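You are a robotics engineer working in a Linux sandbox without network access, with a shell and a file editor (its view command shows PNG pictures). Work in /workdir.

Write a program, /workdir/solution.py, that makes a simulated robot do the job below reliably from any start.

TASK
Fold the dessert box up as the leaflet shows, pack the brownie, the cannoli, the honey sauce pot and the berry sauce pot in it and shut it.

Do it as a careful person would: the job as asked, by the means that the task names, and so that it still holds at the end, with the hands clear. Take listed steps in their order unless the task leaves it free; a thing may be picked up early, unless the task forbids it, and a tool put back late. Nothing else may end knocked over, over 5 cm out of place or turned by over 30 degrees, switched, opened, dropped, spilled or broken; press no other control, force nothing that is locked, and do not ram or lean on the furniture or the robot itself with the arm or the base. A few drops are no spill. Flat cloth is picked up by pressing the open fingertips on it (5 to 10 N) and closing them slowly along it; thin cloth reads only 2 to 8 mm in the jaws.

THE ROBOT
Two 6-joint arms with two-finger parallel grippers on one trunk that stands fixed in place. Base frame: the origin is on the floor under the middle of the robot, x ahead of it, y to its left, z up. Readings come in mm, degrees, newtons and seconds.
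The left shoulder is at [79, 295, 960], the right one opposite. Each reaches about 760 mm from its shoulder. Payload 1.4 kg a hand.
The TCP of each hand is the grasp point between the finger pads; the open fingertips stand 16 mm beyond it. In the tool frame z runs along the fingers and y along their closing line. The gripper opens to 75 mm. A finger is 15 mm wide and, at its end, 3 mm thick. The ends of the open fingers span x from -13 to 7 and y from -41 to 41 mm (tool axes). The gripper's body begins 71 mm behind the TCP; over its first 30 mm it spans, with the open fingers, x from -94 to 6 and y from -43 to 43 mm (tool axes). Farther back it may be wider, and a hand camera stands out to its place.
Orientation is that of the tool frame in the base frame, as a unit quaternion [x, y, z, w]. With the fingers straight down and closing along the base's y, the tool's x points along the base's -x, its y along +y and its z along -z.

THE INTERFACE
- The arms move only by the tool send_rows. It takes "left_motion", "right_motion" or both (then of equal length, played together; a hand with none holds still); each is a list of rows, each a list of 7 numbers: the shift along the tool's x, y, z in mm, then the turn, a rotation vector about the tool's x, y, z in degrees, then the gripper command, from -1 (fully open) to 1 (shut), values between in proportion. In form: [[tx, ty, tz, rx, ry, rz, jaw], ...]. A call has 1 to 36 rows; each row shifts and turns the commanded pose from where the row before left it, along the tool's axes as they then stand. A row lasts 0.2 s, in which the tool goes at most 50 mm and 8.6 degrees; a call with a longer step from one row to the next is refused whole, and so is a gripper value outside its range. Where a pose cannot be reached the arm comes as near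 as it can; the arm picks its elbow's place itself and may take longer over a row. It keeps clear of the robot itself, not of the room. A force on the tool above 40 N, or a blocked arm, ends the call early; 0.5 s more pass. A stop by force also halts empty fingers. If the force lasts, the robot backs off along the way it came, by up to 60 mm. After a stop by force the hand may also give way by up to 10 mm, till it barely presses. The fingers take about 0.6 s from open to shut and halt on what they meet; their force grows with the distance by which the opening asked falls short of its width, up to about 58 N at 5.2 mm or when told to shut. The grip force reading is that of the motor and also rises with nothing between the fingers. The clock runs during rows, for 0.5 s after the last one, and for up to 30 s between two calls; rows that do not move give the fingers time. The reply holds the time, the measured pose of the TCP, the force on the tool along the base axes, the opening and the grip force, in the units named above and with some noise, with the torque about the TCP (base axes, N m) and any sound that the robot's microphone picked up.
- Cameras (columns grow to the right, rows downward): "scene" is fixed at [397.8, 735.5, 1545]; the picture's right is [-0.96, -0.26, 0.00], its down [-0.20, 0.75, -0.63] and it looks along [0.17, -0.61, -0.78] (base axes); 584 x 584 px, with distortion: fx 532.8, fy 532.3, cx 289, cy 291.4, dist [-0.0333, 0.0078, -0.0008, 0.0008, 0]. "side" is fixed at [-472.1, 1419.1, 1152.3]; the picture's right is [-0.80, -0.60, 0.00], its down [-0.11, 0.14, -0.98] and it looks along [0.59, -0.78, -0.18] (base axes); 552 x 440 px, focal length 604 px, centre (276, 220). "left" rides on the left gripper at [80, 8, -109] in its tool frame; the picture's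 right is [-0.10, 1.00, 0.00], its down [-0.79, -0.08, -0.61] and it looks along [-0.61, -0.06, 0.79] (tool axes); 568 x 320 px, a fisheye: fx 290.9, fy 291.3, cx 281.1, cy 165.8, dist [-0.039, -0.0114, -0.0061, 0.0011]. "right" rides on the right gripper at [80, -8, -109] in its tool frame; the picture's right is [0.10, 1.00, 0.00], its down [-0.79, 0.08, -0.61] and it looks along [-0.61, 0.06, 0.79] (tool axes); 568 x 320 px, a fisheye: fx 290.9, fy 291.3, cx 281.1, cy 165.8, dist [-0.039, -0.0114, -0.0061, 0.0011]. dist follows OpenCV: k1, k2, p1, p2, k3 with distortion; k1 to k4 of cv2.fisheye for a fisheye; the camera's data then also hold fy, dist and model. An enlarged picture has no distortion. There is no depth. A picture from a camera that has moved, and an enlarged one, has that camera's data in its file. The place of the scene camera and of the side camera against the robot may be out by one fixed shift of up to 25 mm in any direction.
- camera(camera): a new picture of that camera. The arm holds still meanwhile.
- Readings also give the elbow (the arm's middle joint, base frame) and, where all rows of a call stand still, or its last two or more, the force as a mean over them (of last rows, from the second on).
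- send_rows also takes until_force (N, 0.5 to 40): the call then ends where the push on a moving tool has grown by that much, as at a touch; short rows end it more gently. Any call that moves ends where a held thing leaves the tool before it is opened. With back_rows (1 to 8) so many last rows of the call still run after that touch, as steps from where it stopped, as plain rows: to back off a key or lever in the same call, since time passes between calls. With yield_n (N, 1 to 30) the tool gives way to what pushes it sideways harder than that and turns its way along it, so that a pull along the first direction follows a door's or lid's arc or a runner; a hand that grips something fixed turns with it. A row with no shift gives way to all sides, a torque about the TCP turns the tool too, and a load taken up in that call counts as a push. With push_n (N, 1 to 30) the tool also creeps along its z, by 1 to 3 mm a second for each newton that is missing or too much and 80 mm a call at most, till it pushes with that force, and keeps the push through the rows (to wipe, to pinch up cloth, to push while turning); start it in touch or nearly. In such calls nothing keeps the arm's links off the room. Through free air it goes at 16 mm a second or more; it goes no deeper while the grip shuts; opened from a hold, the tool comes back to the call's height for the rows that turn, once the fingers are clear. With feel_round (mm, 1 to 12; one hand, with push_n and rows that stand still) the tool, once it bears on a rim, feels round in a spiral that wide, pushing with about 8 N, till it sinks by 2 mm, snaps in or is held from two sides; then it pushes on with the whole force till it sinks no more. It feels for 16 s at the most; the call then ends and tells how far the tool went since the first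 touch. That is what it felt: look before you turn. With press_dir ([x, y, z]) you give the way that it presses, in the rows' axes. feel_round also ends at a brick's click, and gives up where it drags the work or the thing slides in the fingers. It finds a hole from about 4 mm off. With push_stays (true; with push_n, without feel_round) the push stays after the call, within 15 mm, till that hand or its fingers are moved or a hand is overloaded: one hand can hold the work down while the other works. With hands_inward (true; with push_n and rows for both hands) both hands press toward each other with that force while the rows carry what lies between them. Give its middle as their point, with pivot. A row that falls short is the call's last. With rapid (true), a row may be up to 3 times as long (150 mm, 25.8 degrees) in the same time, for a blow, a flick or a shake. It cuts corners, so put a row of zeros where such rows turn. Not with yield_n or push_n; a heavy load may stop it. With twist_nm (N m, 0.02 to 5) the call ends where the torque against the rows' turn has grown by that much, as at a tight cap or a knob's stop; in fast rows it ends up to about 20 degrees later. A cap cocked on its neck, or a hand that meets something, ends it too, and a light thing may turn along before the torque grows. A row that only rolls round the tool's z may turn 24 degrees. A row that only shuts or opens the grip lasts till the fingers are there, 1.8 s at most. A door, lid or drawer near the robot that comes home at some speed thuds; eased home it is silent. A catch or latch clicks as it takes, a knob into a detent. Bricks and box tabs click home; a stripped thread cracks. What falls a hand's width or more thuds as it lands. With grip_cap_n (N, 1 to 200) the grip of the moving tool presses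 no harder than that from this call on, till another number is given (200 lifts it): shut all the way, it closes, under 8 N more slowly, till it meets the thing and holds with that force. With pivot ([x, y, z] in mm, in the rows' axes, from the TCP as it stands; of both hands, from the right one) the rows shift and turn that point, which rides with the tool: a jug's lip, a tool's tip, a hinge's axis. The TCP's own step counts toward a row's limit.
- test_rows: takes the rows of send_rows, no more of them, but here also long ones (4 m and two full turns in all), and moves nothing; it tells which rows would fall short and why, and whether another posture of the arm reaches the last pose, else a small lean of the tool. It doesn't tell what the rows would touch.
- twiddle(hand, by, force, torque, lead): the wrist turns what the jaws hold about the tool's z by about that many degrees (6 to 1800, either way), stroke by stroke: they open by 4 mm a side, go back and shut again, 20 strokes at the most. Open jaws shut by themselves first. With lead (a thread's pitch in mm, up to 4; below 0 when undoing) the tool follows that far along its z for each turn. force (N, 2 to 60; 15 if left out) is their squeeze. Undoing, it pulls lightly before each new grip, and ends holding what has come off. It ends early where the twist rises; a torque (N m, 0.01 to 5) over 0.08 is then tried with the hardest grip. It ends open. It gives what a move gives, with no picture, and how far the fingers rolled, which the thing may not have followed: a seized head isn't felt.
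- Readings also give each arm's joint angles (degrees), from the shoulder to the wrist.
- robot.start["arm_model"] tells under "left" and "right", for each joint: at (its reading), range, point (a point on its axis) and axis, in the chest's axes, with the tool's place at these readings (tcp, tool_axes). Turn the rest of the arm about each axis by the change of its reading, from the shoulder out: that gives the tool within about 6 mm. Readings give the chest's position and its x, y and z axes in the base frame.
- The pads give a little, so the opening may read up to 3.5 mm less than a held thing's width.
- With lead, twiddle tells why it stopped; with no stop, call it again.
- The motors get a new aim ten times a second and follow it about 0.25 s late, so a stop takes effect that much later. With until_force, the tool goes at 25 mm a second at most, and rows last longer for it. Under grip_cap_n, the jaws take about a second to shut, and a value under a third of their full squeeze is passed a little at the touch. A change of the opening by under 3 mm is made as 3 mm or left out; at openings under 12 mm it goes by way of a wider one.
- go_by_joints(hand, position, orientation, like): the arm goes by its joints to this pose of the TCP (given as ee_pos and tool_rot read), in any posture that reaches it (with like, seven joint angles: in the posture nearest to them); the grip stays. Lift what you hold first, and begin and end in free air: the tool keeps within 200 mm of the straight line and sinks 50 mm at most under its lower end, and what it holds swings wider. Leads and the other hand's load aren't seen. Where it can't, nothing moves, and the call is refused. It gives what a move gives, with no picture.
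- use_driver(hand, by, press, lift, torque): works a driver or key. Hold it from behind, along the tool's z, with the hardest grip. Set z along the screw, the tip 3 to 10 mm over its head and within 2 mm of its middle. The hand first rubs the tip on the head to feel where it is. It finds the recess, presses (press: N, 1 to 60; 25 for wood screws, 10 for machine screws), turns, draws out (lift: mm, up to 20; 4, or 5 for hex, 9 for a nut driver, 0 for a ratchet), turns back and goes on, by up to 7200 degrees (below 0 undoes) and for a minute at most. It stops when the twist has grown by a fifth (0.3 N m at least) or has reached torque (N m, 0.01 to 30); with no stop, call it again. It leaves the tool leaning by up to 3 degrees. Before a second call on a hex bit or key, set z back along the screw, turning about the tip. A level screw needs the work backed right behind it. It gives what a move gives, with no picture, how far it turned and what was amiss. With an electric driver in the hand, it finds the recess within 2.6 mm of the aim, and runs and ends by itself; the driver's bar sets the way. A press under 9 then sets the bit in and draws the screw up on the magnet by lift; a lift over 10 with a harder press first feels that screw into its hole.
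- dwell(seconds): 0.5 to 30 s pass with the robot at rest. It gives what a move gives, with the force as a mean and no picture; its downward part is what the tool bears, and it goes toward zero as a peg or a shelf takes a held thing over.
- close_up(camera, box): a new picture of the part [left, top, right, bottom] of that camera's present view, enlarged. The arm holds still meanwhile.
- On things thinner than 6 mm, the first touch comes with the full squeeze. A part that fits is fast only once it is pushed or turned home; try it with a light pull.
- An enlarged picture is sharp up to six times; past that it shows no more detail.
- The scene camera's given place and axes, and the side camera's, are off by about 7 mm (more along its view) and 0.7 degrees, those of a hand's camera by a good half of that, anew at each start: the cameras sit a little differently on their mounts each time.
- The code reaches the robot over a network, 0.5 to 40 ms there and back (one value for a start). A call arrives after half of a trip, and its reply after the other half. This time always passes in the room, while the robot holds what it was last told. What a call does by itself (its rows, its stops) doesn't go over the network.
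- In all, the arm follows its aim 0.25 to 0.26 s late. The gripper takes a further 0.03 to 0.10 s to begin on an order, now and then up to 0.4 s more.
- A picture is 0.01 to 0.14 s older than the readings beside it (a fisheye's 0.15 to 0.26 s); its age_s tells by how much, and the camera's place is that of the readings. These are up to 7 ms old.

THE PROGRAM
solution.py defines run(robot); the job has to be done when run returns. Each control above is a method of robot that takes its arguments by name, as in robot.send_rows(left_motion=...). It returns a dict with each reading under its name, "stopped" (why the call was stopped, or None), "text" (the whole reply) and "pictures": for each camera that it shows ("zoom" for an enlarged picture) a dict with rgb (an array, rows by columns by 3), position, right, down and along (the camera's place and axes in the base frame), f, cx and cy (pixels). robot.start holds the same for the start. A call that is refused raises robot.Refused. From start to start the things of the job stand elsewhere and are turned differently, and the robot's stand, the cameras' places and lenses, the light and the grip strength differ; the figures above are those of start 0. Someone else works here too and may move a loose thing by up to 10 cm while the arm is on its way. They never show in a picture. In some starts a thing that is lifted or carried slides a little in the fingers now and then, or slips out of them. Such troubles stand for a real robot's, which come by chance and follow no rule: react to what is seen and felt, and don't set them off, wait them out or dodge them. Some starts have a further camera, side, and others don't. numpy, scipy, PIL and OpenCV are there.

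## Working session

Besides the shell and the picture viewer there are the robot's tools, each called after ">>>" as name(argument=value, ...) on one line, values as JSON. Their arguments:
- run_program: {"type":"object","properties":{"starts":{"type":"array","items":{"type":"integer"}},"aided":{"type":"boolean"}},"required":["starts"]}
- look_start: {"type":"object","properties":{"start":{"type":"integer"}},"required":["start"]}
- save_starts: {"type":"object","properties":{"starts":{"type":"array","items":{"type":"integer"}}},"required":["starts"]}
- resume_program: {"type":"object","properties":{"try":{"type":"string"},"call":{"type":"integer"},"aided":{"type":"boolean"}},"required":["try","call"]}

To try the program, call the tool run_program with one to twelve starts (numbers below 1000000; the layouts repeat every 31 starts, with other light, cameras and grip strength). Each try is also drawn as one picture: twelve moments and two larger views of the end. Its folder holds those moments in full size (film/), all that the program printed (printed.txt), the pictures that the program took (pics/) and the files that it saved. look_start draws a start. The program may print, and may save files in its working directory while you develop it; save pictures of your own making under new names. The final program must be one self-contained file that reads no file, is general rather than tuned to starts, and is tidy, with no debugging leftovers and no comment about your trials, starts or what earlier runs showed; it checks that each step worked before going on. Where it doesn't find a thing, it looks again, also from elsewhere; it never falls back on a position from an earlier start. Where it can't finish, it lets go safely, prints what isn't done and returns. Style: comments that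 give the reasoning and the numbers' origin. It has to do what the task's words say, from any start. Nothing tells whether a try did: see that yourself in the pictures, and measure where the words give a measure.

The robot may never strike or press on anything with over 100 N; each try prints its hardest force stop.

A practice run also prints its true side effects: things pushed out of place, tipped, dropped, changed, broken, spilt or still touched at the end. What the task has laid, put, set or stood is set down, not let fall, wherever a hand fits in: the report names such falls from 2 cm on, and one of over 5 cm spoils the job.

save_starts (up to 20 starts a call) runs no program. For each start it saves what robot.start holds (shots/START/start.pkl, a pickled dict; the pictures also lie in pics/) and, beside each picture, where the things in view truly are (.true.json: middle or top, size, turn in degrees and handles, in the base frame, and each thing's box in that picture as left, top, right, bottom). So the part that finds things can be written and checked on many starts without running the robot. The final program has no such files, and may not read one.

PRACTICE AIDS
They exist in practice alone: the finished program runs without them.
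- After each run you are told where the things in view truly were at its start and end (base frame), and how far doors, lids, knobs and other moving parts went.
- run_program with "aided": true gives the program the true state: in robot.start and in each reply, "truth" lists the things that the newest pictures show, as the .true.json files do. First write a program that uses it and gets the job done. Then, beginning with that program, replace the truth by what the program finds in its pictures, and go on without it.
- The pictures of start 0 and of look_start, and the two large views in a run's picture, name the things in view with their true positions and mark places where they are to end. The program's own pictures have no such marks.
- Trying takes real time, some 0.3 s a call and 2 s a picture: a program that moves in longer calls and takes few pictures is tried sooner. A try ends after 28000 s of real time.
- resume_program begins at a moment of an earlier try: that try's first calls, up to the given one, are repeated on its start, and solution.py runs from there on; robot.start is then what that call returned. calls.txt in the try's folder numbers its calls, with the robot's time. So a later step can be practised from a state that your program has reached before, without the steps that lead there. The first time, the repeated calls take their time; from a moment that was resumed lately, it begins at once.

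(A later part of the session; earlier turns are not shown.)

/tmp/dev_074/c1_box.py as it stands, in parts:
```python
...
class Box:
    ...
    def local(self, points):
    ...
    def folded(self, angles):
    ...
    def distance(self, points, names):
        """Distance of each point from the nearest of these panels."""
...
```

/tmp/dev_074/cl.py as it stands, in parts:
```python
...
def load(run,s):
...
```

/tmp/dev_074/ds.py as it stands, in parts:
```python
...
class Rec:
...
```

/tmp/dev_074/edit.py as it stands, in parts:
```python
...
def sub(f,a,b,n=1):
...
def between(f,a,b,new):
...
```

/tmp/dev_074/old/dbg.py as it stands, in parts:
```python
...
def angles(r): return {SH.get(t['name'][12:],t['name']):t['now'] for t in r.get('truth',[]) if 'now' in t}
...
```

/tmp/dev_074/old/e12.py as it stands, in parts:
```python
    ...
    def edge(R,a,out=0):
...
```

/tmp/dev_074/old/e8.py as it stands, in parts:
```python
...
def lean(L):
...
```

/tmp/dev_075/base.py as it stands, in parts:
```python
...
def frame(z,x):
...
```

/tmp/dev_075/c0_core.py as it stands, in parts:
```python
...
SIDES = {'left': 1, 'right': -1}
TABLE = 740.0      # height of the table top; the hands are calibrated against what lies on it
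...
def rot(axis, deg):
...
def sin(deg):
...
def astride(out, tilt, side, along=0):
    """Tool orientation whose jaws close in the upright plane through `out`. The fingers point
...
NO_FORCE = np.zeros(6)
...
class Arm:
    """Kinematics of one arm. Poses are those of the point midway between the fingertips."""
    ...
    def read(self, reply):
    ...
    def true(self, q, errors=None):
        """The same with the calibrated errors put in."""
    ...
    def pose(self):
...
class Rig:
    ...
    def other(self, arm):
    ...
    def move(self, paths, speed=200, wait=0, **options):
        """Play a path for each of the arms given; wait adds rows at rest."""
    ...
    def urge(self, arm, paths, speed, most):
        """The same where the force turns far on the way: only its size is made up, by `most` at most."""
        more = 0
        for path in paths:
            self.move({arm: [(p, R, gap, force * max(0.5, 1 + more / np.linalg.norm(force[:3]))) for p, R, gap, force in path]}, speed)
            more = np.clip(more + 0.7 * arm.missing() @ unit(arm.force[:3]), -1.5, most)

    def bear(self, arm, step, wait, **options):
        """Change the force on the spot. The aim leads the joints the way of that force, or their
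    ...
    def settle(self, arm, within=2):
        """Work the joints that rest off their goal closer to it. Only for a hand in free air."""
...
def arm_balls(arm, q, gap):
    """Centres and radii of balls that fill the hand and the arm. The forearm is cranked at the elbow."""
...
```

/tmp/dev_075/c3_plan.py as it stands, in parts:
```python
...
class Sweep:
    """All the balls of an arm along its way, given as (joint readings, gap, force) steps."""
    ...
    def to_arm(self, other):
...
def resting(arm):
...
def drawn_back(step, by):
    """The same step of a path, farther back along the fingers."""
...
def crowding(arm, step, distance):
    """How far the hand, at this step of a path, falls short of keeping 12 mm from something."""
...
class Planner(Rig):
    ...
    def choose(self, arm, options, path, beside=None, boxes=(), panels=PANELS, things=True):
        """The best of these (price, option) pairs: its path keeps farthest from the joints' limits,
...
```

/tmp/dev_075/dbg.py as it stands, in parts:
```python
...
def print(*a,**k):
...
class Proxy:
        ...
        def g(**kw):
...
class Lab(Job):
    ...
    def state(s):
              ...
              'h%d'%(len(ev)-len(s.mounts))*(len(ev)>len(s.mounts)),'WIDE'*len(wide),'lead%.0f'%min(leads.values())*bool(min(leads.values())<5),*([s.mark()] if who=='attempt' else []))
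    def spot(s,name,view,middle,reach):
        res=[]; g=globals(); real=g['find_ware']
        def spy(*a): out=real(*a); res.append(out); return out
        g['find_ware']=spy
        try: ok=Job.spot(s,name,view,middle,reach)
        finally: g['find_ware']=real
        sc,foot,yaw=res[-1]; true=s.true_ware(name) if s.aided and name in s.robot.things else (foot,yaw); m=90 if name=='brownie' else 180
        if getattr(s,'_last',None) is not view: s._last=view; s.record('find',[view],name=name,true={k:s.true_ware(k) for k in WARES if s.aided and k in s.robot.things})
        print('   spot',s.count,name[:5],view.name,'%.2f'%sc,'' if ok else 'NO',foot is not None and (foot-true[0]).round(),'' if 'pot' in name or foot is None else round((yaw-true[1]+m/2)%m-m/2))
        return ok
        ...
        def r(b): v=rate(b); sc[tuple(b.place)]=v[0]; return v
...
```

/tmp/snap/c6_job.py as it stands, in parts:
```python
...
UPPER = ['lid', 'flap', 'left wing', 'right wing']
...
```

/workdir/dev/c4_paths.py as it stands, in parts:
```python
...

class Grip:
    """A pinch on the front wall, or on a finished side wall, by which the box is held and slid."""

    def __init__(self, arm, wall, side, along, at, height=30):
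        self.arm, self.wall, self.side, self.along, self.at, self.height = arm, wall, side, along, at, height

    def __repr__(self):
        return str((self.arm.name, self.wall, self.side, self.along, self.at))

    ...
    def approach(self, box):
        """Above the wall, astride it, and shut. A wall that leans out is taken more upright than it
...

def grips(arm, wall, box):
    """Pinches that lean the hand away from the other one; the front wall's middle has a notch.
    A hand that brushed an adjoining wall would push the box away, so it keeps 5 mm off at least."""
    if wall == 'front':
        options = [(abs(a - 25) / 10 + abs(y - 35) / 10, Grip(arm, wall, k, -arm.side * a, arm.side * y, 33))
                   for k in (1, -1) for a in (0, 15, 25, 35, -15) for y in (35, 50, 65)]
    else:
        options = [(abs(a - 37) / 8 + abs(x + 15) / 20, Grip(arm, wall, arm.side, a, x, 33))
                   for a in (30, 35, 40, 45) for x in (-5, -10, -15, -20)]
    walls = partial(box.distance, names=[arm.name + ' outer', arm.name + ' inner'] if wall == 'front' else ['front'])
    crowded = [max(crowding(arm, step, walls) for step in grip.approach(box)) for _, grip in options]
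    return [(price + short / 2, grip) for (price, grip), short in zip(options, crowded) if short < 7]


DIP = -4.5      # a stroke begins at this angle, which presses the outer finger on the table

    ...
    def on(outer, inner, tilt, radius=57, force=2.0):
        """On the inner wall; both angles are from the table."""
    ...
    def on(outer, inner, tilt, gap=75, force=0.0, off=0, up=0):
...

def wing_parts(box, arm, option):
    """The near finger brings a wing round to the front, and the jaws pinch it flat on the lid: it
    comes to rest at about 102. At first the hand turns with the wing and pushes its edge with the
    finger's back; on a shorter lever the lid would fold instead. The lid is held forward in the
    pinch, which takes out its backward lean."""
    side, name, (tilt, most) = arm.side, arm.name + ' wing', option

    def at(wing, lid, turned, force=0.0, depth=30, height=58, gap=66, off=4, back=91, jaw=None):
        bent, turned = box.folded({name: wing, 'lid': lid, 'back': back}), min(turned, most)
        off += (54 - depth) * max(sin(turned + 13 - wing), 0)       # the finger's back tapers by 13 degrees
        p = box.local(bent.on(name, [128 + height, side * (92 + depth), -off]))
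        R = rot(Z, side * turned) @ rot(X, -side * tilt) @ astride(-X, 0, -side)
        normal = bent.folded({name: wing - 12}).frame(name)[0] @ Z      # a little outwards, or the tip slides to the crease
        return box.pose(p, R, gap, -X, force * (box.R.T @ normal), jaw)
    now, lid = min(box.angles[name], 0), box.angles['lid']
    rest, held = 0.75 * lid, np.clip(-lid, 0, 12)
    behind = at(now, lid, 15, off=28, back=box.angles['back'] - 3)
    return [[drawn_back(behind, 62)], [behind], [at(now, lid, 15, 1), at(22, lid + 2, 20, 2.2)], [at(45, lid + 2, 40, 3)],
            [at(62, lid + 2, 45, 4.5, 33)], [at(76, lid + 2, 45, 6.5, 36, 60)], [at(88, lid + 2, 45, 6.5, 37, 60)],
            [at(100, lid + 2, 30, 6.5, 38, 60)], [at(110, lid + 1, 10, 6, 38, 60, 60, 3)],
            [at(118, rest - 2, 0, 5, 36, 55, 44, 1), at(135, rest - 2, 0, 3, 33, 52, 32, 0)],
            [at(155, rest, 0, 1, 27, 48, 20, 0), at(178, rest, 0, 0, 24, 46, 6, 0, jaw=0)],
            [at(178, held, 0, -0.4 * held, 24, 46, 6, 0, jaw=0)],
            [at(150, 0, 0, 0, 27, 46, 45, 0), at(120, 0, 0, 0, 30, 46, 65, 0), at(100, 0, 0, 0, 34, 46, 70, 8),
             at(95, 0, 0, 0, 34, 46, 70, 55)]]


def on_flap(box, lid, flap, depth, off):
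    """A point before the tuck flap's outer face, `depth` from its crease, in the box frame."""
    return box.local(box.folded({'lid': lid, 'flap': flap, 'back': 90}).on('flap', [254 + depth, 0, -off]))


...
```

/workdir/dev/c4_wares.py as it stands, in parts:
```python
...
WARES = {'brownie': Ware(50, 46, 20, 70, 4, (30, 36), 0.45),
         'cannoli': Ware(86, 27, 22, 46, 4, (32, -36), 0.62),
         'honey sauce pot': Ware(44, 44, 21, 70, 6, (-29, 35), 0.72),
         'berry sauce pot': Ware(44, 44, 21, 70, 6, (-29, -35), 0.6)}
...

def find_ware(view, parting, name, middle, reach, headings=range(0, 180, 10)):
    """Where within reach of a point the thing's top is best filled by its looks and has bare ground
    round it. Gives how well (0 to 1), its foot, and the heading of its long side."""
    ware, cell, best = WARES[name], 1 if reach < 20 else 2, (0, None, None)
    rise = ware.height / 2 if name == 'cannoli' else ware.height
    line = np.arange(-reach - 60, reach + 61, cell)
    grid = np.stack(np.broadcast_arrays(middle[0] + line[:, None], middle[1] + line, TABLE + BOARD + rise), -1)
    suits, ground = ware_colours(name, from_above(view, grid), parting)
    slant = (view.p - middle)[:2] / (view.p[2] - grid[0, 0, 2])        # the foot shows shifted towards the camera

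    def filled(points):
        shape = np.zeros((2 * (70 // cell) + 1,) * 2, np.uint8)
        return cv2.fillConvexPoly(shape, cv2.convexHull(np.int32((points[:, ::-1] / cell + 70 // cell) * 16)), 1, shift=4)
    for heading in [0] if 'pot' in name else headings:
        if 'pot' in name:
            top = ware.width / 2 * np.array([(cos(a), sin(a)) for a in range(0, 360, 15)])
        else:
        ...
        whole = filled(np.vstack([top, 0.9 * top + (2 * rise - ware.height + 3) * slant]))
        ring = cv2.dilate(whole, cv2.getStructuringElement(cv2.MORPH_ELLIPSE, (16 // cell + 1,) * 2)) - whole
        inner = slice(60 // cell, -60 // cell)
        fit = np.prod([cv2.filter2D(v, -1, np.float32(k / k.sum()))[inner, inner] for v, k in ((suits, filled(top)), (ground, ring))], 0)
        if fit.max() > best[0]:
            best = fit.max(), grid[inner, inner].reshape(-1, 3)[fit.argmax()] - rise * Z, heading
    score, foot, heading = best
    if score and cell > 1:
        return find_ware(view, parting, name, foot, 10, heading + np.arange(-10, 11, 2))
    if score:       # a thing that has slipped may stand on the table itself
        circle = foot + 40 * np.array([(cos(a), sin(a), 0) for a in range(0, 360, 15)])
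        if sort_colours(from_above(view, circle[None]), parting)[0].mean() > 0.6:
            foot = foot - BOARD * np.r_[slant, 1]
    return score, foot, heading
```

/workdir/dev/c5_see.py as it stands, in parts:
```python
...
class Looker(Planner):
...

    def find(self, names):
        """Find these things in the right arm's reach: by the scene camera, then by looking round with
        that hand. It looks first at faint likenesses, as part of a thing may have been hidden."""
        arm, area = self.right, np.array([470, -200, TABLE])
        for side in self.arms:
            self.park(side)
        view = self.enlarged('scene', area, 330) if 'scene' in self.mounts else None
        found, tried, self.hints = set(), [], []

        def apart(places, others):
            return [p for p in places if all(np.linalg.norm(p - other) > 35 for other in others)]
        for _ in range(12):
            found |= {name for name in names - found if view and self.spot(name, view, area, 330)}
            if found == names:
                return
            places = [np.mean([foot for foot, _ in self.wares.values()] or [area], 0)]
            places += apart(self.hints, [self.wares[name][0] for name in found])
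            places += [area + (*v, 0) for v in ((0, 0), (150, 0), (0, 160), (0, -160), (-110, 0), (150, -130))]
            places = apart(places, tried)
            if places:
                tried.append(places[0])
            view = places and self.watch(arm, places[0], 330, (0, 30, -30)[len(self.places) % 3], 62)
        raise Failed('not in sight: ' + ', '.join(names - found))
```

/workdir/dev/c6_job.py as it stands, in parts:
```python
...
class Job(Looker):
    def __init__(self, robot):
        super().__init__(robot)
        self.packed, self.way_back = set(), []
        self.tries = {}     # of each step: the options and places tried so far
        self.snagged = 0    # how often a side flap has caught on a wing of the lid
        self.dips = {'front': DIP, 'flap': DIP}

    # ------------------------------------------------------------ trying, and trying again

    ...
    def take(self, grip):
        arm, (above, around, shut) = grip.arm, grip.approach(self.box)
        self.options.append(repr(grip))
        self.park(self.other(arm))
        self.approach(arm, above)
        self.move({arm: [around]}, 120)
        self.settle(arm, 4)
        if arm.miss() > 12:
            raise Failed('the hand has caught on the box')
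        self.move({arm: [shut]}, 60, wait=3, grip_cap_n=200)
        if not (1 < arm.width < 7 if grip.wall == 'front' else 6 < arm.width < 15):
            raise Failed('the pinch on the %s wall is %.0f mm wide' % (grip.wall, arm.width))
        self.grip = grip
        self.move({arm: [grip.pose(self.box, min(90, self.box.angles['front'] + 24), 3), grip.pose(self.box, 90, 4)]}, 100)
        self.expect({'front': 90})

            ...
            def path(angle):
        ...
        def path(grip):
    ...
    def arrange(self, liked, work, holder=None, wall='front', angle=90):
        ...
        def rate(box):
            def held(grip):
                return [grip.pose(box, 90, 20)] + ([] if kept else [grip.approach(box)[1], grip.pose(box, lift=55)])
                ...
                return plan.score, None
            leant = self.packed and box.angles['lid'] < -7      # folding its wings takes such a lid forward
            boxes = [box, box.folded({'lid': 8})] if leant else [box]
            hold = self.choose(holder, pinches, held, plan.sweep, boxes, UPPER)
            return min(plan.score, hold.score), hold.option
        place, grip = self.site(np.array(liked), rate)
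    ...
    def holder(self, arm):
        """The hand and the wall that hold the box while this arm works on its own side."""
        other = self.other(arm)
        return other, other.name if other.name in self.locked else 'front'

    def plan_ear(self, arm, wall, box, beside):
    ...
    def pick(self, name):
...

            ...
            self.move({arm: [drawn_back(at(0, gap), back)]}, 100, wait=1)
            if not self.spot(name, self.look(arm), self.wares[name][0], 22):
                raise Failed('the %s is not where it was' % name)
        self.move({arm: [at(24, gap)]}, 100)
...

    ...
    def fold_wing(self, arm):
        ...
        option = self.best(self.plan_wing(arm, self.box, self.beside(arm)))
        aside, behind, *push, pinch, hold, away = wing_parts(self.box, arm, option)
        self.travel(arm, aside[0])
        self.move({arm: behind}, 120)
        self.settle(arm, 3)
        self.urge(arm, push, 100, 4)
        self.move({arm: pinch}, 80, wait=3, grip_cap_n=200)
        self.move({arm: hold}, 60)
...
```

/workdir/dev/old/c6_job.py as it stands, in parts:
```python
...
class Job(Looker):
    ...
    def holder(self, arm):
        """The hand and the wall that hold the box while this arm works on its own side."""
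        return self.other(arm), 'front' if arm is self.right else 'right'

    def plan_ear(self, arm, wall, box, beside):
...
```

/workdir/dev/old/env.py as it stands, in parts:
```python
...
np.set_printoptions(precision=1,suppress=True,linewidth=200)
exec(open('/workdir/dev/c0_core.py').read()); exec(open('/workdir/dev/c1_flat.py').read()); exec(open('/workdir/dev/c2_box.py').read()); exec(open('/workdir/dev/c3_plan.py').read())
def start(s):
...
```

```bash
cd /workdir; cat > /tmp/e1.py <<'E'
exec(open('/workdir/dev/edit.py').read())
old=open('/tmp/dev_074/c4_paths.py').read()
grip=old[old.index('class Grip:'):old.index('def grips(')]
between('c4_paths.py','class Grip:','DIP = -4.5', grip+'''def grips(arm, wall, box):
    """Pinches that lean the hand away from the other one; the front wall's middle has a notch.
    A hand that brushed an adjoining wall would push the box away, so it keeps 5 mm off at least."""
    if wall == 'front':
        options = [(abs(a - 25) / 10 + abs(y - 35) / 10, Grip(arm, wall, k, -arm.side * a, arm.side * y, 33))
                   for k in (1, -1) for a in (0, 15, 25, 35, -15) for y in (35, 50, 65)]
    else:
        options = [(abs(a - 37) / 8 + abs(x + 15) / 20, Grip(arm, wall, -1, a, x, 33))
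                   for a in (30, 35, 40, 45) for x in (-5, -10, -15, -20)]
    walls = partial(box.distance, names=[arm.name + ' outer', arm.name + ' inner'] if wall == 'front' else ['front'])
    crowded = [max(crowding(arm, step, walls) for step in grip.approach(box)) for _, grip in options]
    return [(price + short / 2, grip) for (price, grip), short in zip(options, crowded) if short < (7 if wall == 'front' else 4)]


''')
E
cat dev/edit.py; cat > /tmp/v1.py <<'E'
exec(open('/workdir/dev/env.py').read())
ims=[]
for n in (39,42,57,58):
    d=pickle.load(open('/workdir/runs/075_start115/see%03d.pkl'%n,'rb')); v=d['views'][0]; im=cv2.imdecode(v['png'],1)
    ims.append(cv2.resize(im,(int(im.shape[1]*400/im.shape[0]),400)))
W=max(ims[0].shape[1]+ims[1].shape[1],ims[2].shape[1]*2); out=np.zeros((800,W,3),np.uint8)
a=np.hstack(ims[:2]); b=np.hstack(ims[2:]); out[:400,:a.shape[1]]=a; out[400:,:b.shape[1]]=b
cv2.imwrite('/tmp/c115.png',out[...,::-1])
E
python3 /tmp/v1.py
```

```text
import re
def sub(f,a,b,n=1):
    s=open('/workdir/dev/'+f).read(); assert s.count(a)>=1,(f,a); assert n!=1 or s.count(a)==1,(f,a,s.count(a)); open('/workdir/dev/'+f,'w').write(s.replace(a,b))
def between(f,a,b,new):
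    s=open('/workdir/dev/'+f).read(); i=s.index(a); j=s.index(b,i); open('/workdir/dev/'+f,'w').write(s[:i]+new+s[j:])
```

View /tmp/c115.png

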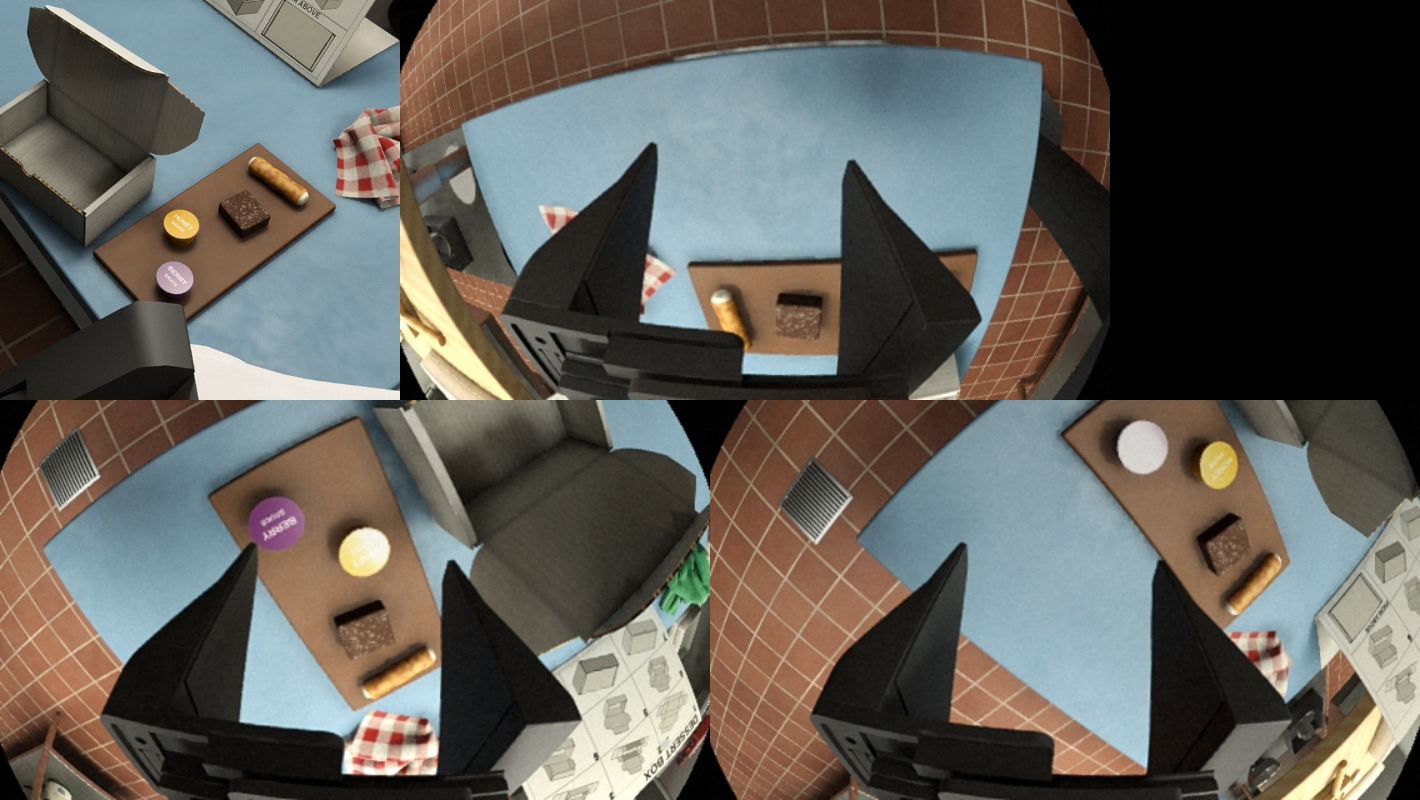

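```bash
cd /workdir; python3 /tmp/e1.py; cat > /tmp/e2.py <<'E'
exec(open('/workdir/dev/edit.py').read())
sub('c6_job.py','''        other = self.other(arm)
        return other, other.name if other.name in self.locked else 'front'
''','''        return self.other(arm), 'front' if arm is self.right else 'right'
''')
sub('c6_job.py','''            leant = self.packed and box.angles['lid'] < -7      # folding its wings takes such a lid forward
            boxes = [box, box.folded({'lid': 8})] if leant else [box]
            hold = self.choose(holder, pinches, held, plan.sweep, boxes, UPPER)
''','''            if self.packed:     # folding a wing takes the lid forward
                box = box.folded({'lid': max(box.angles['lid'], 2)})
            hold = self.choose(holder, pinches, held, plan.sweep, [box], UPPER)
''')
sub('c6_job.py','''        self.approach(arm, above)
        self.move({arm: [around]}, 120)
''','''        self.approach(arm, above)
        self.settle(arm, 5)
        self.move({arm: [around]}, 120)
''')
# wings
between('c4_paths.py','def wing_parts','def on_flap','''def wing_parts(box, arm, option, firm=1.0):
    """The near finger brings a wing round to the front, and the jaws pinch it flat on the lid: it
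    comes to rest at about 102. At first the hand turns with the wing and pushes its edge with the
    finger's back; on a shorter lever the lid would fold instead. The lid is held forward in the
    pinch, which takes out its backward lean.
    A wing takes 2.3 N, and with more the soft arm would overshoot its edge. But a lid that has just
    been leant back comes forward with the wing, which then needs a `firm` push (1) farther out."""
    side, name, (tilt, most) = arm.side, arm.name + ' wing', option

    def at(wing, lid, turned, force=0.0, depth=30, height=58, gap=66, off=4, back=91, jaw=None):
        bent, turned = box.folded({name: wing, 'lid': lid, 'back': back}), min(turned, most)
        off += (54 - depth) * max(sin(turned + 13 - wing), 0)       # the finger's back tapers by 13 degrees
        p = box.local(bent.on(name, [128 + height, side * (92 + depth), -off]))
        R = rot(Z, side * turned) @ rot(X, -side * tilt) @ astride(-X, 0, -side)
        normal = bent.folded({name: wing - 12}).frame(name)[0] @ Z      # a little outwards, or the tip slides to the crease
        return box.pose(p, R, gap, -X, force * (box.R.T @ normal), jaw)
    now, lid = min(box.angles[name], 0), box.angles['lid']
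    rest, held, more, high = 0.75 * lid, np.clip(-lid, 0, 12), 2 * firm, 64 - 4 * firm
    behind = at(now, lid, 15, off=28, back=box.angles['back'] - 3)
    return [[drawn_back(behind, 62)], [behind], [at(now, lid, 15, 1), at(22, lid + 2, 20, 2.2)], [at(45, lid + 2, 40, 3)],
            [at(62, lid + 2, 45, 4.5, 32 + firm, high - 2)], [at(76, lid + 2, 45, 4.5 + more, 33 + 3 * firm, high)],
            [at(88, lid + 2, 45, 4.5 + more, 33 + 4 * firm, high)], [at(100, lid + 2, 30, 4.3 + more, 34 + 4 * firm, high)],
            [at(110, lid + 1, 10, 4 + more, 35 + 3 * firm, 60, 60, 3)],
            [at(118, rest - 2, 0, 3.5 + 0.75 * more, 36, 55, 44, 1), at(135, rest - 2, 0, 3, 33, 52, 32, 0)],
            [at(155, rest, 0, 1, 27, 48, 20, 0), at(178, rest, 0, 0, 24, 46, 6, 0, jaw=0)],
            [at(178, held, 0, -0.4 * held, 24, 46, 6, 0, jaw=0)],
            [at(150, 0, 0, 0, 27, 46, 45, 0), at(120, 0, 0, 0, 30, 46, 65, 0), at(100, 0, 0, 0, 34, 46, 70, 8),
             at(95, 0, 0, 0, 34, 46, 70, 55)]]


''')
sub('c0_core.py','''        """The same where the force turns far on the way: only its size is made up, by `most` at most."""''',
'''        """The same where the force turns far on the way: only its size is made up, by `most` at most.
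        Returns by how much at the end."""''')
sub('c0_core.py','''-1.5, most)
''','''-1.5, most)
        return more
''')
sub('c6_job.py','''        aside, behind, *push, pinch, hold, away = wing_parts(self.box, arm, option)
''','''        aside, behind, *push, pinch, hold, away = wing_parts(self.box, arm, option, self.firm[arm.name])
''')
sub('c6_job.py','''        self.urge(arm, push, 100, 4)
''','''        stuck = self.urge(arm, push, 100, 4) > 1
        # Should this try fail, the finger has either stuck near the crease or slipped off the edge.
        self.firm[arm.name] = np.clip(self.firm[arm.name] + (0.5 if stuck else -0.35), -0.7, 1.5)
''')
sub('c6_job.py','''        self.dips = {'front': DIP, 'flap': DIP}
''','''        self.dips = {'front': DIP, 'flap': DIP}
        self.firm = {'left': 1.0, 'right': 0.0}     # the push on each wing; the left one comes first
''')
# wares
sub('c4_wares.py','''def find_ware(view, parting, name, middle, reach, headings=range(0, 180, 10)):
    """Where within reach of a point the thing's top is best filled by its looks and has bare ground
    round it. Gives how well (0 to 1), its foot, and the heading of its long side."""''','''def find_ware(view, parting, name, middle, reach, taken=(), headings=range(0, 180, 10)):
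    """Where within reach of a point, and apart from the places `taken`, the thing's top is best filled
    by its looks and has bare ground round it. Gives how well (0 to 1), its foot, and the heading of
    its long side."""''')
sub('c4_wares.py','''    slant = (view.p - middle)''','''    for place in taken:
        suits *= np.linalg.norm((grid - place)[..., :2], axis=-1) > 24
    slant = (view.p - middle)''')
sub('c4_wares.py','''foot, 10, heading + np.arange''','''foot, 10, taken, heading + np.arange''')
E
python3 /tmp/e2.py; cat dev/evw.py; ls runs/*/see*.pkl | wc -l
```

```text
exec(open('/workdir/dev/ds.py').read())
def tw(r,name):
    T=r.state['T']; t=r.things[name]
    return np.array([*(rot(Z,T[2])@(np.array([*t['centre'][:2],TABLE])-MIDDLE)+MIDDLE)[:2]+T[:2],752]),t['yaw']+T[2]
def fmt(name,res,true):
    if res[1] is None: return '--'
    d=res[1]-true[0]; m=90 if name=='brownie' else 180
    return '%s %.2f(%.0f,%.0f%s)'%(name[:2],res[0],d[0],d[1],'' if 'pot' in name else ',%.0f'%((res[2]-true[1]+m/2)%m-m/2))
if __name__=='__main__':
    for n in (36,37,39,41,43):
        r=Rec('/workdir/runs/068_start0/see%03d.pkl'%n)
        for v in r.views[:1+(n==36)]:
            print(n,v.name,*[fmt(k,find_ware(v,r.state['parting'][v.name],k,tw(r,k)[0]+[20,-15,0],110),tw(r,k)) for k in (WARES if n==36 else [r.name])])
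    for s in (21,6,1,14,24,19,3,9,12,17,28,0):
        r=Rec(files(68,s)[2]); m=r.state['mounts']['scene']; v=View(start(s)['pictures']['scene']); v.p,v.R=v.p+m[0],m[1]@v.R; t=time.time()
        print(s,*[fmt(k,find_ware(v,r.state['parting']['scene'],k,np.array([470,-200,752]),320),tw(r,k)) for k in WARES],'%.1fs'%(time.time()-t))
    c=np.array([things(s)[k]['centre'] for s in range(31) for k in WARES]); print(c.min(0),c.max(0))
    print('hand views'); st={k:[] for k in WARES}
    for s in (21,6,1,14,24,19,3,9,12,17,28,0):
        r=Rec(files(68,s)[0]); r2=Rec(files(68,s)[2]); r.state['T']=r2.state['T']; r.things={**r2.things,**r.things}
        for v in r.views:
            v.p,v.R=camera_place(v,r2.arms['right'].errors); out=[]
            for k in WARES:
                t=tw(r,k); px=v.project(t[0]); vis=v.inside(px,35) and np.hypot(px[0]-281,px[1]-166)<230 and (px[1]<110 or abs(px[0]-284)<45 and px[1]<220)
                res=find_ware(v,r2.state['parting']['right'],k,np.array([470,-200,752]),320)
                if res[1] is not None: st[k].append((vis,res[0],np.linalg.norm(res[1]-t[0]),np.linalg.norm(v.p-t[0])))
    for k,a in st.items():
        a=np.array(a); ok=a[:,2]<14; print(k,'vis',int(a[:,0].sum()),'right: scores',np.sort(a[ok,1]*100).astype(int),'wrong top',np.sort(a[~ok,1]*100).astype(int)[-6:],'vis&wrong',(~ok&(a[:,0]>0)).sum())
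2939
```

```bash
cd /workdir; cat > /tmp/e3.py <<'E'
exec(open('/workdir/dev/edit.py').read())
between('c5_see.py','    def spot(','    def find(','''    def spot(self, name, view, middle, reach, least, taken=()):
        """Note where this thing shows in a picture, with at least that share of its usual likeness."""
        score, foot, heading = find_ware(view, self.parting[view.name], name, middle, reach, taken)
        score = score and score / WARES[name].likeness * (self.box.distance(foot[None], ['floor'])[0] > 15)
        if score > least:
            self.wares[name] = foot, heading
            return True
        self.hints += [foot] if score > 0.65 else []

''')
sub('c5_see.py','''            found |= {name for name in names - found if view and self.spot(name, view, area, 330)}
''','''            for name in reversed(WARES) if view else ():
                # Only the honey pot looks much like the cannoli. Each further try earns some benefit of doubt.
                least = (0.84 if name == 'cannoli' and 'honey sauce pot' not in names - found else 1) - 0.04 * len(self.places)
                if name in names - found and self.spot(name, view, area, 330, least, [self.wares[other][0] for other in found]):
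                    found.add(name)
''')
sub('c6_job.py','''self.wares[name][0], 22):
''','''self.wares[name][0], 22, 0.62 if name == 'cannoli' else 0.7):
''')
sub('dbg.py','def spot(s,name,view,middle,reach):','def spot(s,name,view,*a):')
sub('dbg.py','Job.spot(s,name,view,middle,reach)','Job.spot(s,name,view,*a)')
E
python3 /tmp/e3.py; grep -n "spot\|find_ware" dev/fake.py; cat dev/ds.py; cat > /tmp/ec.py <<'E'
exec(open('/workdir/dev/ds.py').read())
part=int(sys.argv[1]); fs=[]
for d in sorted(glob.glob('/workdir/runs/07[2-5]_start*')):
    if not os.path.exists(d+'/my.txt'): continue
    ns=sorted({int(m[1]) for m in re.finditer(r'spot (\d+) (canno|brown)',open(d+'/my.txt').read())})[:9]
    fs+=[d+'/see%03d.pkl'%n for n in ns]
good=[];bad=[]
for f in fs[part::2]:
    try: r=Rec(f)
    except Exception as e: continue
    if not getattr(r,'true',None) or len(r.true)<4: continue
    v=r.views[0]; taken=[r.true[k][0] for k in WARES if 'pot' in k]
    sc,foot,h=find_ware(v,r.state['parting'][v.name],'cannoli',np.array([470,-200,752]),330,taken)
    if foot is None: continue
    e=np.linalg.norm((foot-r.true['cannoli'][0])[:2]); (good if e<22 else bad).append((round(sc,2),round(e),f[14:]))
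print(len(fs),'good',sorted(g[0] for g in good)); print('bad',sorted(bad)[-8:])
E
export OMP_NUM_THREADS=1 OPENBLAS_NUM_THREADS=1; (timeout 200 python3 /tmp/ec.py 0 & timeout 200 python3 /tmp/ec.py 1; wait)
```

```text
56:    def spot(s,name,*a):
"""dataset helpers"""
exec(open('/workdir/dev/env.py').read())
SHORT={'front':'F','back':'B','lid':'lid','flap':'tk'}
for n in SIDES: SHORT.update({n+' '+v:n[0]+k for k,v in dict(fe='front ear',be='back ear',O='outer',T='top',I='inner',w='wing').items()})
def files(run,s='*'): return sorted(glob.glob('/workdir/runs/%03d_start%s/see*.pkl'%(run,s)))
class Rec:
    def __init__(s,f):
        d=pickle.load(open(f,'rb')); s.__dict__.update(d); s.f=f; s.tag=f.split('/')[-2][:3]+'/'+f.split('start')[1].replace('/see',':')[:-4]; st=d['state']; s.arms={}
        for n in SIDES: a=Arm.__new__(Arm); a.__dict__.update(st[n]); s.arms[n]=a
        s.prior=Box(*st['box']); s.views=[]
        for v in d['views']:
            w=View.__new__(View); w.__dict__.update(v); w.rgb=cv2.imdecode(v['png'],1); w.smooth=cv2.GaussianBlur(w.rgb.astype(np.float32),(0,0),0.7)
            if w.name in SIDES: w.arm=s.arms[w.name]
            s.views.append(w)
        if s.kind=='sense': s.true=Box(*d['true'])
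def draw(view,box,col=(255,0,0),im=None,k=1):
    im=cv2.resize(view.rgb,None,fx=k,fy=k,interpolation=cv2.INTER_CUBIC) if im is None else im
    for n in PANELS:
        px=view.project(box.on(n,EDGES[n][0]))
        for p in px[view.inside(px)]: cv2.circle(im,tuple(np.int32((p+.5)*k)),1,col,-1)
    return im
def sheet(ims,name='/tmp/m.png',cols=3,w=500):
    ims=[cv2.resize(i,(w,int(w*i.shape[0]/i.shape[1])),interpolation=cv2.INTER_AREA) for i in ims]; rows=[]
    for i in range(0,len(ims),cols):
        r=ims[i:i+cols]; H=max(x.shape[0] for x in r); r=[np.pad(x,((0,H-x.shape[0]),(0,0),(0,0))) for x in r]; r+=[np.zeros_like(r[0])]*(cols-len(r)); rows.append(np.hstack(r))
    cv2.imwrite(name,np.vstack(rows)[:,:,::-1])
153 good [np.float32(0.42), np.float32(0.42), np.float32(0.44), np.float32(0.46), np.float32(0.46), np.float32(0.47), np.float32(0.52), np.float32(0.52), np.float32(0.54), np.float32(0.54), np.float32(0.54), np.float32(0.55), np.float32(0.57), np.float32(0.57), np.float32(0.57), np.float32(0.59), np.float32(0.6), np.float32(0.62), np.float32(0.63), np.float32(0.64), np.float32(0.64), np.float32(0.66), np.float32(0.66), np.float32(0.67), np.float32(0.69), np.float32(0.71), np.float32(0.71), np.float32(0.71), np.float32(0.72), np.float32(0.73), np.float32(0.74), np.float32(0.75), np.float32(0.76), np.float32(0.76), np.float32(0.77), np.float32(0.78), np.float32(0.79), np.float32(0.79), np.float32(0.79), np.float32(0.8), np.float32(0.8), np.float32(0.81), np.float32(0.81), np.float32(0.85), np.float32(0.85), np.float32(0.86), np.float32(0.86), np.float32(0.86), np.float32(0.87), np.float32(0.88), np.float32(0.88), np.float32(0.89), np.float32(0.89), np.float32(0.89), np.float32(0.89)]
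bad [(np.float32(0.36), 403, '073_start63/see037.pkl'), (np.float32(0.38), 32, '074_start120/see037.pkl'), (np.float32(0.38), 188, '074_start118/see038.pkl'), (np.float32(0.42), 357, '074_start99/see037.pkl'), (np.float32(0.45), 337, '073_start88/see038.pkl'), (np.float32(0.46), 22, '075_start99/see037.pkl'), (np.float32(0.5), 403, '075_start93/see045.pkl'), (np.float32(0.54), 26, '074_start120/see033.pkl')]
153 good [np.float32(0.44), np.float32(0.47), np.float32(0.48), np.float32(0.5), np.float32(0.51), np.float32(0.51), np.float32(0.52), np.float32(0.52), np.float32(0.52), np.float32(0.53), np.float32(0.54), np.float32(0.54), np.float32(0.55), np.float32(0.58), np.float32(0.58), np.float32(0.59), np.float32(0.59), np.float32(0.59), np.float32(0.6), np.float32(0.6), np.float32(0.63), np.float32(0.67), np.float32(0.67), np.float32(0.7), np.float32(0.7), np.float32(0.73), np.float32(0.75), np.float32(0.76), np.float32(0.76), np.float32(0.77), np.float32(0.77), np.float32(0.77), np.float32(0.77), np.float32(0.77), np.float32(0.78), np.float32(0.79), np.float32(0.79), np.float32(0.79), np.float32(0.79), np.float32(0.79), np.float32(0.8), np.float32(0.8), np.float32(0.81), np.float32(0.83), np.float32(0.83), np.float32(0.83), np.float32(0.83), np.float32(0.84), np.float32(0.84), np.float32(0.85), np.float32(0.85), np.float32(0.85), np.float32(0.86), np.float32(0.86), np.float32(0.89)]
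bad [(np.float32(0.34), 438, '073_start63/see036.pkl'), (np.float32(0.42), 31, '074_start102/see035.pkl'), (np.float32(0.42), 35, '073_start79/see039.pkl'), (np.float32(0.43), 25, '074_start99/see038.pkl'), (np.float32(0.43), 359, '075_start99/see036.pkl'), (np.float32(0.44), 33, '073_start81/see033.pkl'), (np.float32(0.52), 33, '073_start81/see035.pkl'), (np.float32(0.55), 451, '074_start123/see053.pkl')]
```

```bash
cd /workdir; cat > /tmp/e4.py <<'E'
exec(open('/workdir/dev/edit.py').read())
sub('c5_see.py','''        for _ in range(12):
            for name in reversed(WARES) if view else ():
                # Only the honey pot looks much like the cannoli. Each further try earns some benefit of doubt.
                least = (0.84 if name == 'cannoli' and 'honey sauce pot' not in names - found else 1) - 0.04 * len(self.places)
''','''        for count in range(12):
            for name in reversed(WARES) if view else ():
                # Only the honey pot looks much like the cannoli. Each further try earns some benefit of doubt.
                alone = name == 'cannoli' and 'honey sauce pot' not in names - found
                least = (max(0.95 - 0.04 * count, 0.84) if alone else 1) - 0.04 * len(self.places)
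''')
E
python3 /tmp/e4.py; sed -n 14,24p runs/075_start99/my.txt | cut -c1-150; python3 dev/lg.py 75 99 157 166 r; grep -h "leant" runs/07[0-5]_start*/my.txt | head -20; grep -l "leant" runs/07[0-5]_start*/my.txt; cat > /tmp/ln.py <<'E'
exec(open('/workdir/dev/env.py').read())
s=99; d='/workdir/runs/075_start%d'%s
L=pickle.load(open(d+'/log.pkl','rb')); st=pickle.load(open(glob.glob('/workdir/dev/ck/%s_*.pkl'%s)[0],'rb'))['start']
A={n:Arm(n,st) for n in SIDES}
for e in L:
    if 160<=e['n']<=165:
        for n,arm in A.items(): arm.goal,arm.force,arm.gap,arm.errors=e['arms'][n]; arm.read(e['r'])
        arm=A['right']; c,r=arm_balls(arm,arm.q,3); x,_,z=c.T
        shelf=np.hypot(np.maximum(x-160,0),np.maximum(np.abs(z-832)-33,0))-17-r; i=shelf.argmin(); j=(z-TABLE-r)[-14:].argmin()
        print(e['n'],arm.q.round(),'shelf',shelf[i].round(),i,len(c),c[i].round(),'table',(z-TABLE-r)[-14:].min().round(),c[-14:][j].round(),'other',Sweep(arm,[(arm.q,3,NO_FORCE)]).to_arm(resting(A['left'])).round())
E
python3 /tmp/ln.py
```

```text
# the back wall
  16 raise_back (349,192,51) off(-6,-2,2)  B=41 tuck=65   
  17 attempt (347,189,51) off(-3,-2,1)  B=98 lbe=-41 rbe=-53    call 155 t286
# the right wall
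  site (375,295,2) 9/100 n28
  !! 163 carry the right forearm leant on something, up to 21 N
  !! 164 release the right forearm leant on something, up to 20 N
  19 release (364,304,1) off(-11,10,0)  F=61 B=86 tuck=60 rbe=-53[-40]   
  21 arrange (376,298,2) off(2,3,0)    
  22 attempt (377,297,2) off(1,-1,0)  rbe=93 h1   call 196 t373
  23 attempt (377,298,2) off(0,1,0)  rfe=85 h1   call 213 t401
157 306 travel:1152 R(-85,-75,80) e(-3,-2,-5)/0 f(0,0,0) F(9,-3,-1) w50 
160 308 take:1831 R(-77,-37,31) e(0,-1,-1)/0 f(0,0,0) F(1,-1,3) w50 
161 310 take:1835 R(-67,-37,35) e(2,-1,0)/0 f(0,0,0) F(-10,1,2) w2 box(348,192,51) F=83 B=94
162 311 take:1839 R(-65,-37,34) e(4,-2,0)/1 f(0,0,-4) F(-11,1,4) w2 box(350,195,52) F=88 B=90
163 314 carry:1859 R(-54,-30,57) e(-31,17,22)/14 f(0,0,-1) F(-12,-7,6) w4 box(317,309,21) t17 F=111 B=83
164 316 release:1849 R(-73,-34,39) e(-8,13,8)/3 f(0,0,-3) F(2,7,1) w2 box(362,306,1) t2 F=66 B=86
165 319 let_go:393 R(-87,-90,76) e(2,-3,-7)/0 f(0,0,0) F(4,7,-2) w50 box(362,306,1) F=64
  !! 521 fold_wing the left forearm leant on something, up to 14 N
  !! 522 fold_wing the left forearm leant on something, up to 4 N
  !! 569 fold_wing the left forearm leant on something, up to 4 N
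  !! 697 fold_wing the left forearm leant on something, up to 5 N
  !! 698 fold_wing the left forearm leant on something, up to 7 N
  !! 717 fold_wing the left forearm leant on something, up to 22 N stopped in row 3 (left hand): the arm was blocked; the commanded pose is now the measured one
  !! 487 fold_wing the left forearm leant on something, up to 5 N
  !! 488 fold_wing the left forearm leant on something, up to 10 N
  !! 489 fold_wing the left forearm leant on something, up to 9 N
  !! 490 fold_wing the left forearm leant on something, up to 8 N
  !! 506 fold_wing the left forearm leant on something, up to 9 N
  !! 507 fold_wing the left forearm leant on something, up to 9 N
  !! 508 fold_wing the left forearm leant on something, up to 8 N
  !! 477 fold_wing the left forearm leant on something, up to 5 N
  !! 478 fold_wing the left forearm leant on something, up to 9 N
  !! 479 fold_wing the left forearm leant on something, up to 10 N
  !! 480 fold_wing the left forearm leant on something, up to 9 N
  !! 481 fold_wing the left forearm leant on something, up to 9 N
  !! 493 fold_wing the left forearm leant on something, up to 10 N
  !! 494 fold_wing the left forearm leant on something, up to 9 N
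runs/073_start63/my.txt
runs/073_start65/my.txt
runs/073_start81/my.txt
runs/073_start85/my.txt
runs/075_start99/my.txt
160 [ 49.  54.  71.  49.  54. -94.] shelf 86.0 55 56 [ 111. -234. 1006.] table 171.0 [372.  51. 944.] other 232.0
161 [ 49.  56.  66.  51.  54. -94.] shelf 84.0 55 56 [ 112. -233. 1004.] table 175.0 [378.  58. 948.] other 224.0
162 [ 49.  64.  51.  64.  55. -94.] shelf 74.0 55 56 [ 116. -229.  994.] table 172.0 [424. 110. 945.] other 217.0
163 [ 63.  66.  46.  35.  59. -30.] shelf 72.0 55 56 [  99. -216.  992.] table 188.0 [318. 182. 961.] other 83.0
164 [ 72.  56.  74.   3.  94. -31.] shelf 22.0 33 56 [213. 271. 877.] table 161.0 [225. 188. 934.] other 86.0
165 [ 73.  42.  89.   5.  97. -30.] shelf 26.0 32 56 [209. 195. 896.] table 203.0 [207. 145. 976.] other 99.0
```

```bash
cd /workdir; cat > /tmp/ln.py <<'E'
exec(open('/workdir/dev/env.py').read())
s=99; d='/workdir/runs/075_start%d'%s
L=pickle.load(open(d+'/log.pkl','rb')); st=pickle.load(open(glob.glob('/workdir/dev/ck/%s_*.pkl'%s)[0],'rb'))['start']
A={n:Arm(n,st) for n in SIDES}
for e in L:
    if 162<=e['n']<=164:
        for n,arm in A.items(): arm.goal,arm.force,arm.gap,arm.errors=e['arms'][n]; arm.read(e['r'])
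        arm=A['right']; print(e['n'],'goal',arm.goal.round(),'q',arm.q.round(),'left q',A['left'].q.round(),A['left'].pose()[0].round(), e['r']['left_elbow'],e['r']['right_elbow'])
        for q in (arm.goal,arm.q):
            c,r=arm_balls(arm,q,3); x,_,z=c.T
            print([tuple(np.int32(v)) for v in c[-14:]].__repr__().replace('np.int32',''))
        print(e['angles'])
E
python3 /tmp/ln.py; ls runs/075_start99 runs/075_start99/film; python3 - <<'E'
import pickle,cv2,numpy as np
ims=[]
for n in (18,19,20):
    d=pickle.load(open('/workdir/runs/075_start99/see%03d.pkl'%n,'rb'))
    for v in d['views'][:2]:
        im=cv2.imdecode(v['png'],1); ims.append(cv2.resize(im,(450,450)))
while len(ims)%3: ims.append(ims[0]*0)
cv2.imwrite('/tmp/m.png',np.vstack([np.hstack(ims[i:i+3]) for i in range(0,len(ims),3)])[...,::-1])
E
```

```text
162 goal [ 50.  64.  50.  66.  55. -94.] q [ 49.  64.  51.  64.  55. -94.] left q [-30.   3. 105.  69.  93. -11.] [270. 430. 941.] [91.1, 318.1, 1224.0] [228.0, -104.0, 1075.1]
[((389), (75), (949)), ((420), (110), (946)), ((382), (87), (1022)), ((399), (71), (1023)), ((364), (49), (1042)), ((337), (20), (1061)), ((310), (-9), (1080)), ((284), (-38), (1099)), ((257), (-68), (1118)), ((229), (-99), (1105)), ((209), (-121), (1063)), ((178), (-157), (1040)), ((147), (-192), (1017)), ((115), (-228), (994))]
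[((391), (74), (946)), ((423), (109), (945)), ((383), (85), (1020)), ((401), (69), (1020)), ((365), (47), (1040)), ((339), (18), (1059)), ((312), (-10), (1079)), ((285), (-39), (1098)), ((258), (-68), (1118)), ((230), (-99), (1105)), ((210), (-122), (1063)), ((179), (-158), (1040)), ((147), (-193), (1017)), ((115), (-228), (994))]
{'right outer': 0.0, 'right top': -0.3, 'right front ear': -0.0, 'right inner': 0.3, 'right back ear': -39.6, 'front': 88.3, 'back': 90.2, 'right wing': 0.1, 'lid': -0.0, 'left front ear': 0.3, 'left outer': 0.0, 'left top': -0.0, 'left inner': 0.0, 'left back ear': -40.0, 'flap': 68.5, 'left wing': 0.5}
163 goal [ 63.  68.  45.  33.  73. -24.] q [ 63.  66.  46.  35.  59. -30.] left q [-31.   2. 103.  66. 101. -12.] [272. 471. 954.] [87.0, 315.9, 1224.0] [179.0, -68.1, 1068.1]
[((314), (189), (949)), ((333), (225), (973)), ((285), (161), (1012)), ((306), (150), (1012)), ((276), (120), (1030)), ((257), (84), (1048)), ((238), (49), (1067)), ((219), (14), (1085)), ((200), (-21), (1103)), ((181), (-57), (1089)), ((167), (-84), (1048)), ((144), (-127), (1029)), ((121), (-170), (1009)), ((98), (-214), (989))]
[((317), (181), (960)), ((337), (217), (984)), ((289), (155), (1024)), ((310), (144), (1025)), ((280), (114), (1042)), ((260), (79), (1060)), ((240), (43), (1078)), ((221), (8), (1095)), ((201), (-26), (1113)), ((182), (-62), (1098)), ((168), (-88), (1056)), ((145), (-131), (1035)), ((122), (-173), (1013)), ((99), (-215), (992))]
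{'right outer': 0.0, 'right top': -0.3, 'right front ear': -0.0, 'right inner': 0.3, 'right back ear': -39.6, 'front': 110.7, 'back': 82.6, 'right wing': 0.1, 'lid': -0.0, 'left front ear': 0.3, 'left outer': 0.0, 'left top': -0.0, 'left inner': 0.0, 'left back ear': -40.0, 'flap': 67.5, 'left wing': 0.5}
164 goal [ 72.  57.  74.   5.  97. -31.] q [ 72.  56.  74.   3.  94. -31.] left q [-30.   2. 103.  69.  95. -11.] [273. 443. 955.] [84.3, 314.1, 1224.0] [133.1, -71.0, 1106.2]
[((226), (186), (929)), ((238), (219), (960)), ((198), (144), (984)), ((221), (136), (984)), ((198), (109), (1014)), ((187), (78), (1043)), ((176), (47), (1073)), ((165), (16), (1102)), ((154), (-14), (1132)), ((139), (-55), (1131)), ((127), (-90), (1089)), ((112), (-131), (1060)), ((98), (-173), (1031)), ((83), (-215), (1002))]
[((224), (188), (933)), ((236), (220), (966)), ((196), (144), (987)), ((219), (136), (987)), ((196), (109), (1016)), ((185), (78), (1046)), ((174), (47), (1075)), ((163), (16), (1104)), ((152), (-14), (1134)), ((138), (-56), (1132)), ((126), (-90), (1090)), ((111), (-132), (1061)), ((97), (-173), (1032)), ((83), (-215), (1003))]
{'right outer': -0.6, 'right top': -0.2, 'right front ear': -0.0, 'right inner': 0.3, 'right back ear': -39.5, 'front': 66.3, 'back': 86.2, 'right wing': 0.1, 'lid': -0.5, 'left front ear': -0.9, 'left outer': 0.0, 'left top': -0.0, 'left inner': 0.0, 'left back ear': -40.0, 'flap': 67.5, 'left wing': 0.5}
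runs/075_start99:
calls.txt
film
film.png
log.pkl
my.txt
pics
printed.txt
see001.pkl
see002.pkl
see003.pkl
see004.pkl
see005.pkl
see006.pkl
see007.pkl
see008.pkl
see009.pkl
see010.pkl
see011.pkl
see012.pkl
see013.pkl
see014.pkl
see015.pkl
see016.pkl
see017.pkl
see018.pkl
see019.pkl
see020.pkl
see021.pkl
see022.pkl
see023.pkl
see024.pkl
see025.pkl
see026.pkl
see027.pkl
see028.pkl
see029.pkl
see030.pkl
see031.pkl
see032.pkl
see033.pkl
see034.pkl
see035.pkl
see036.pkl
see037.pkl
see038.pkl
see039.pkl
see040.pkl
see041.pkl
see042.pkl
see043.pkl
see044.pkl
see045.pkl
see046.pkl
see047.pkl
see048.pkl
see049.pkl
see050.pkl
see051.pkl
see052.pkl
see053.pkl
see054.pkl
see055.pkl
see056.pkl
see057.pkl
see058.pkl
see059.pkl
see060.pkl
see061.pkl
see062.pkl
see063.pkl
see064.pkl
see065.pkl
see066.pkl
see067.pkl
see068.pkl
see069.pkl
see070.pkl
see071.pkl
see072.pkl
solution.py
table.png

runs/075_start99/film:
00_0s.png
01_32s.png
02_85s.png
03_122s.png
04_175s.png
05_272s.png
06_394s.png
07_610s.png
08_714s.png
09_840s.png
10_1035s.png
11_1160s.png
```

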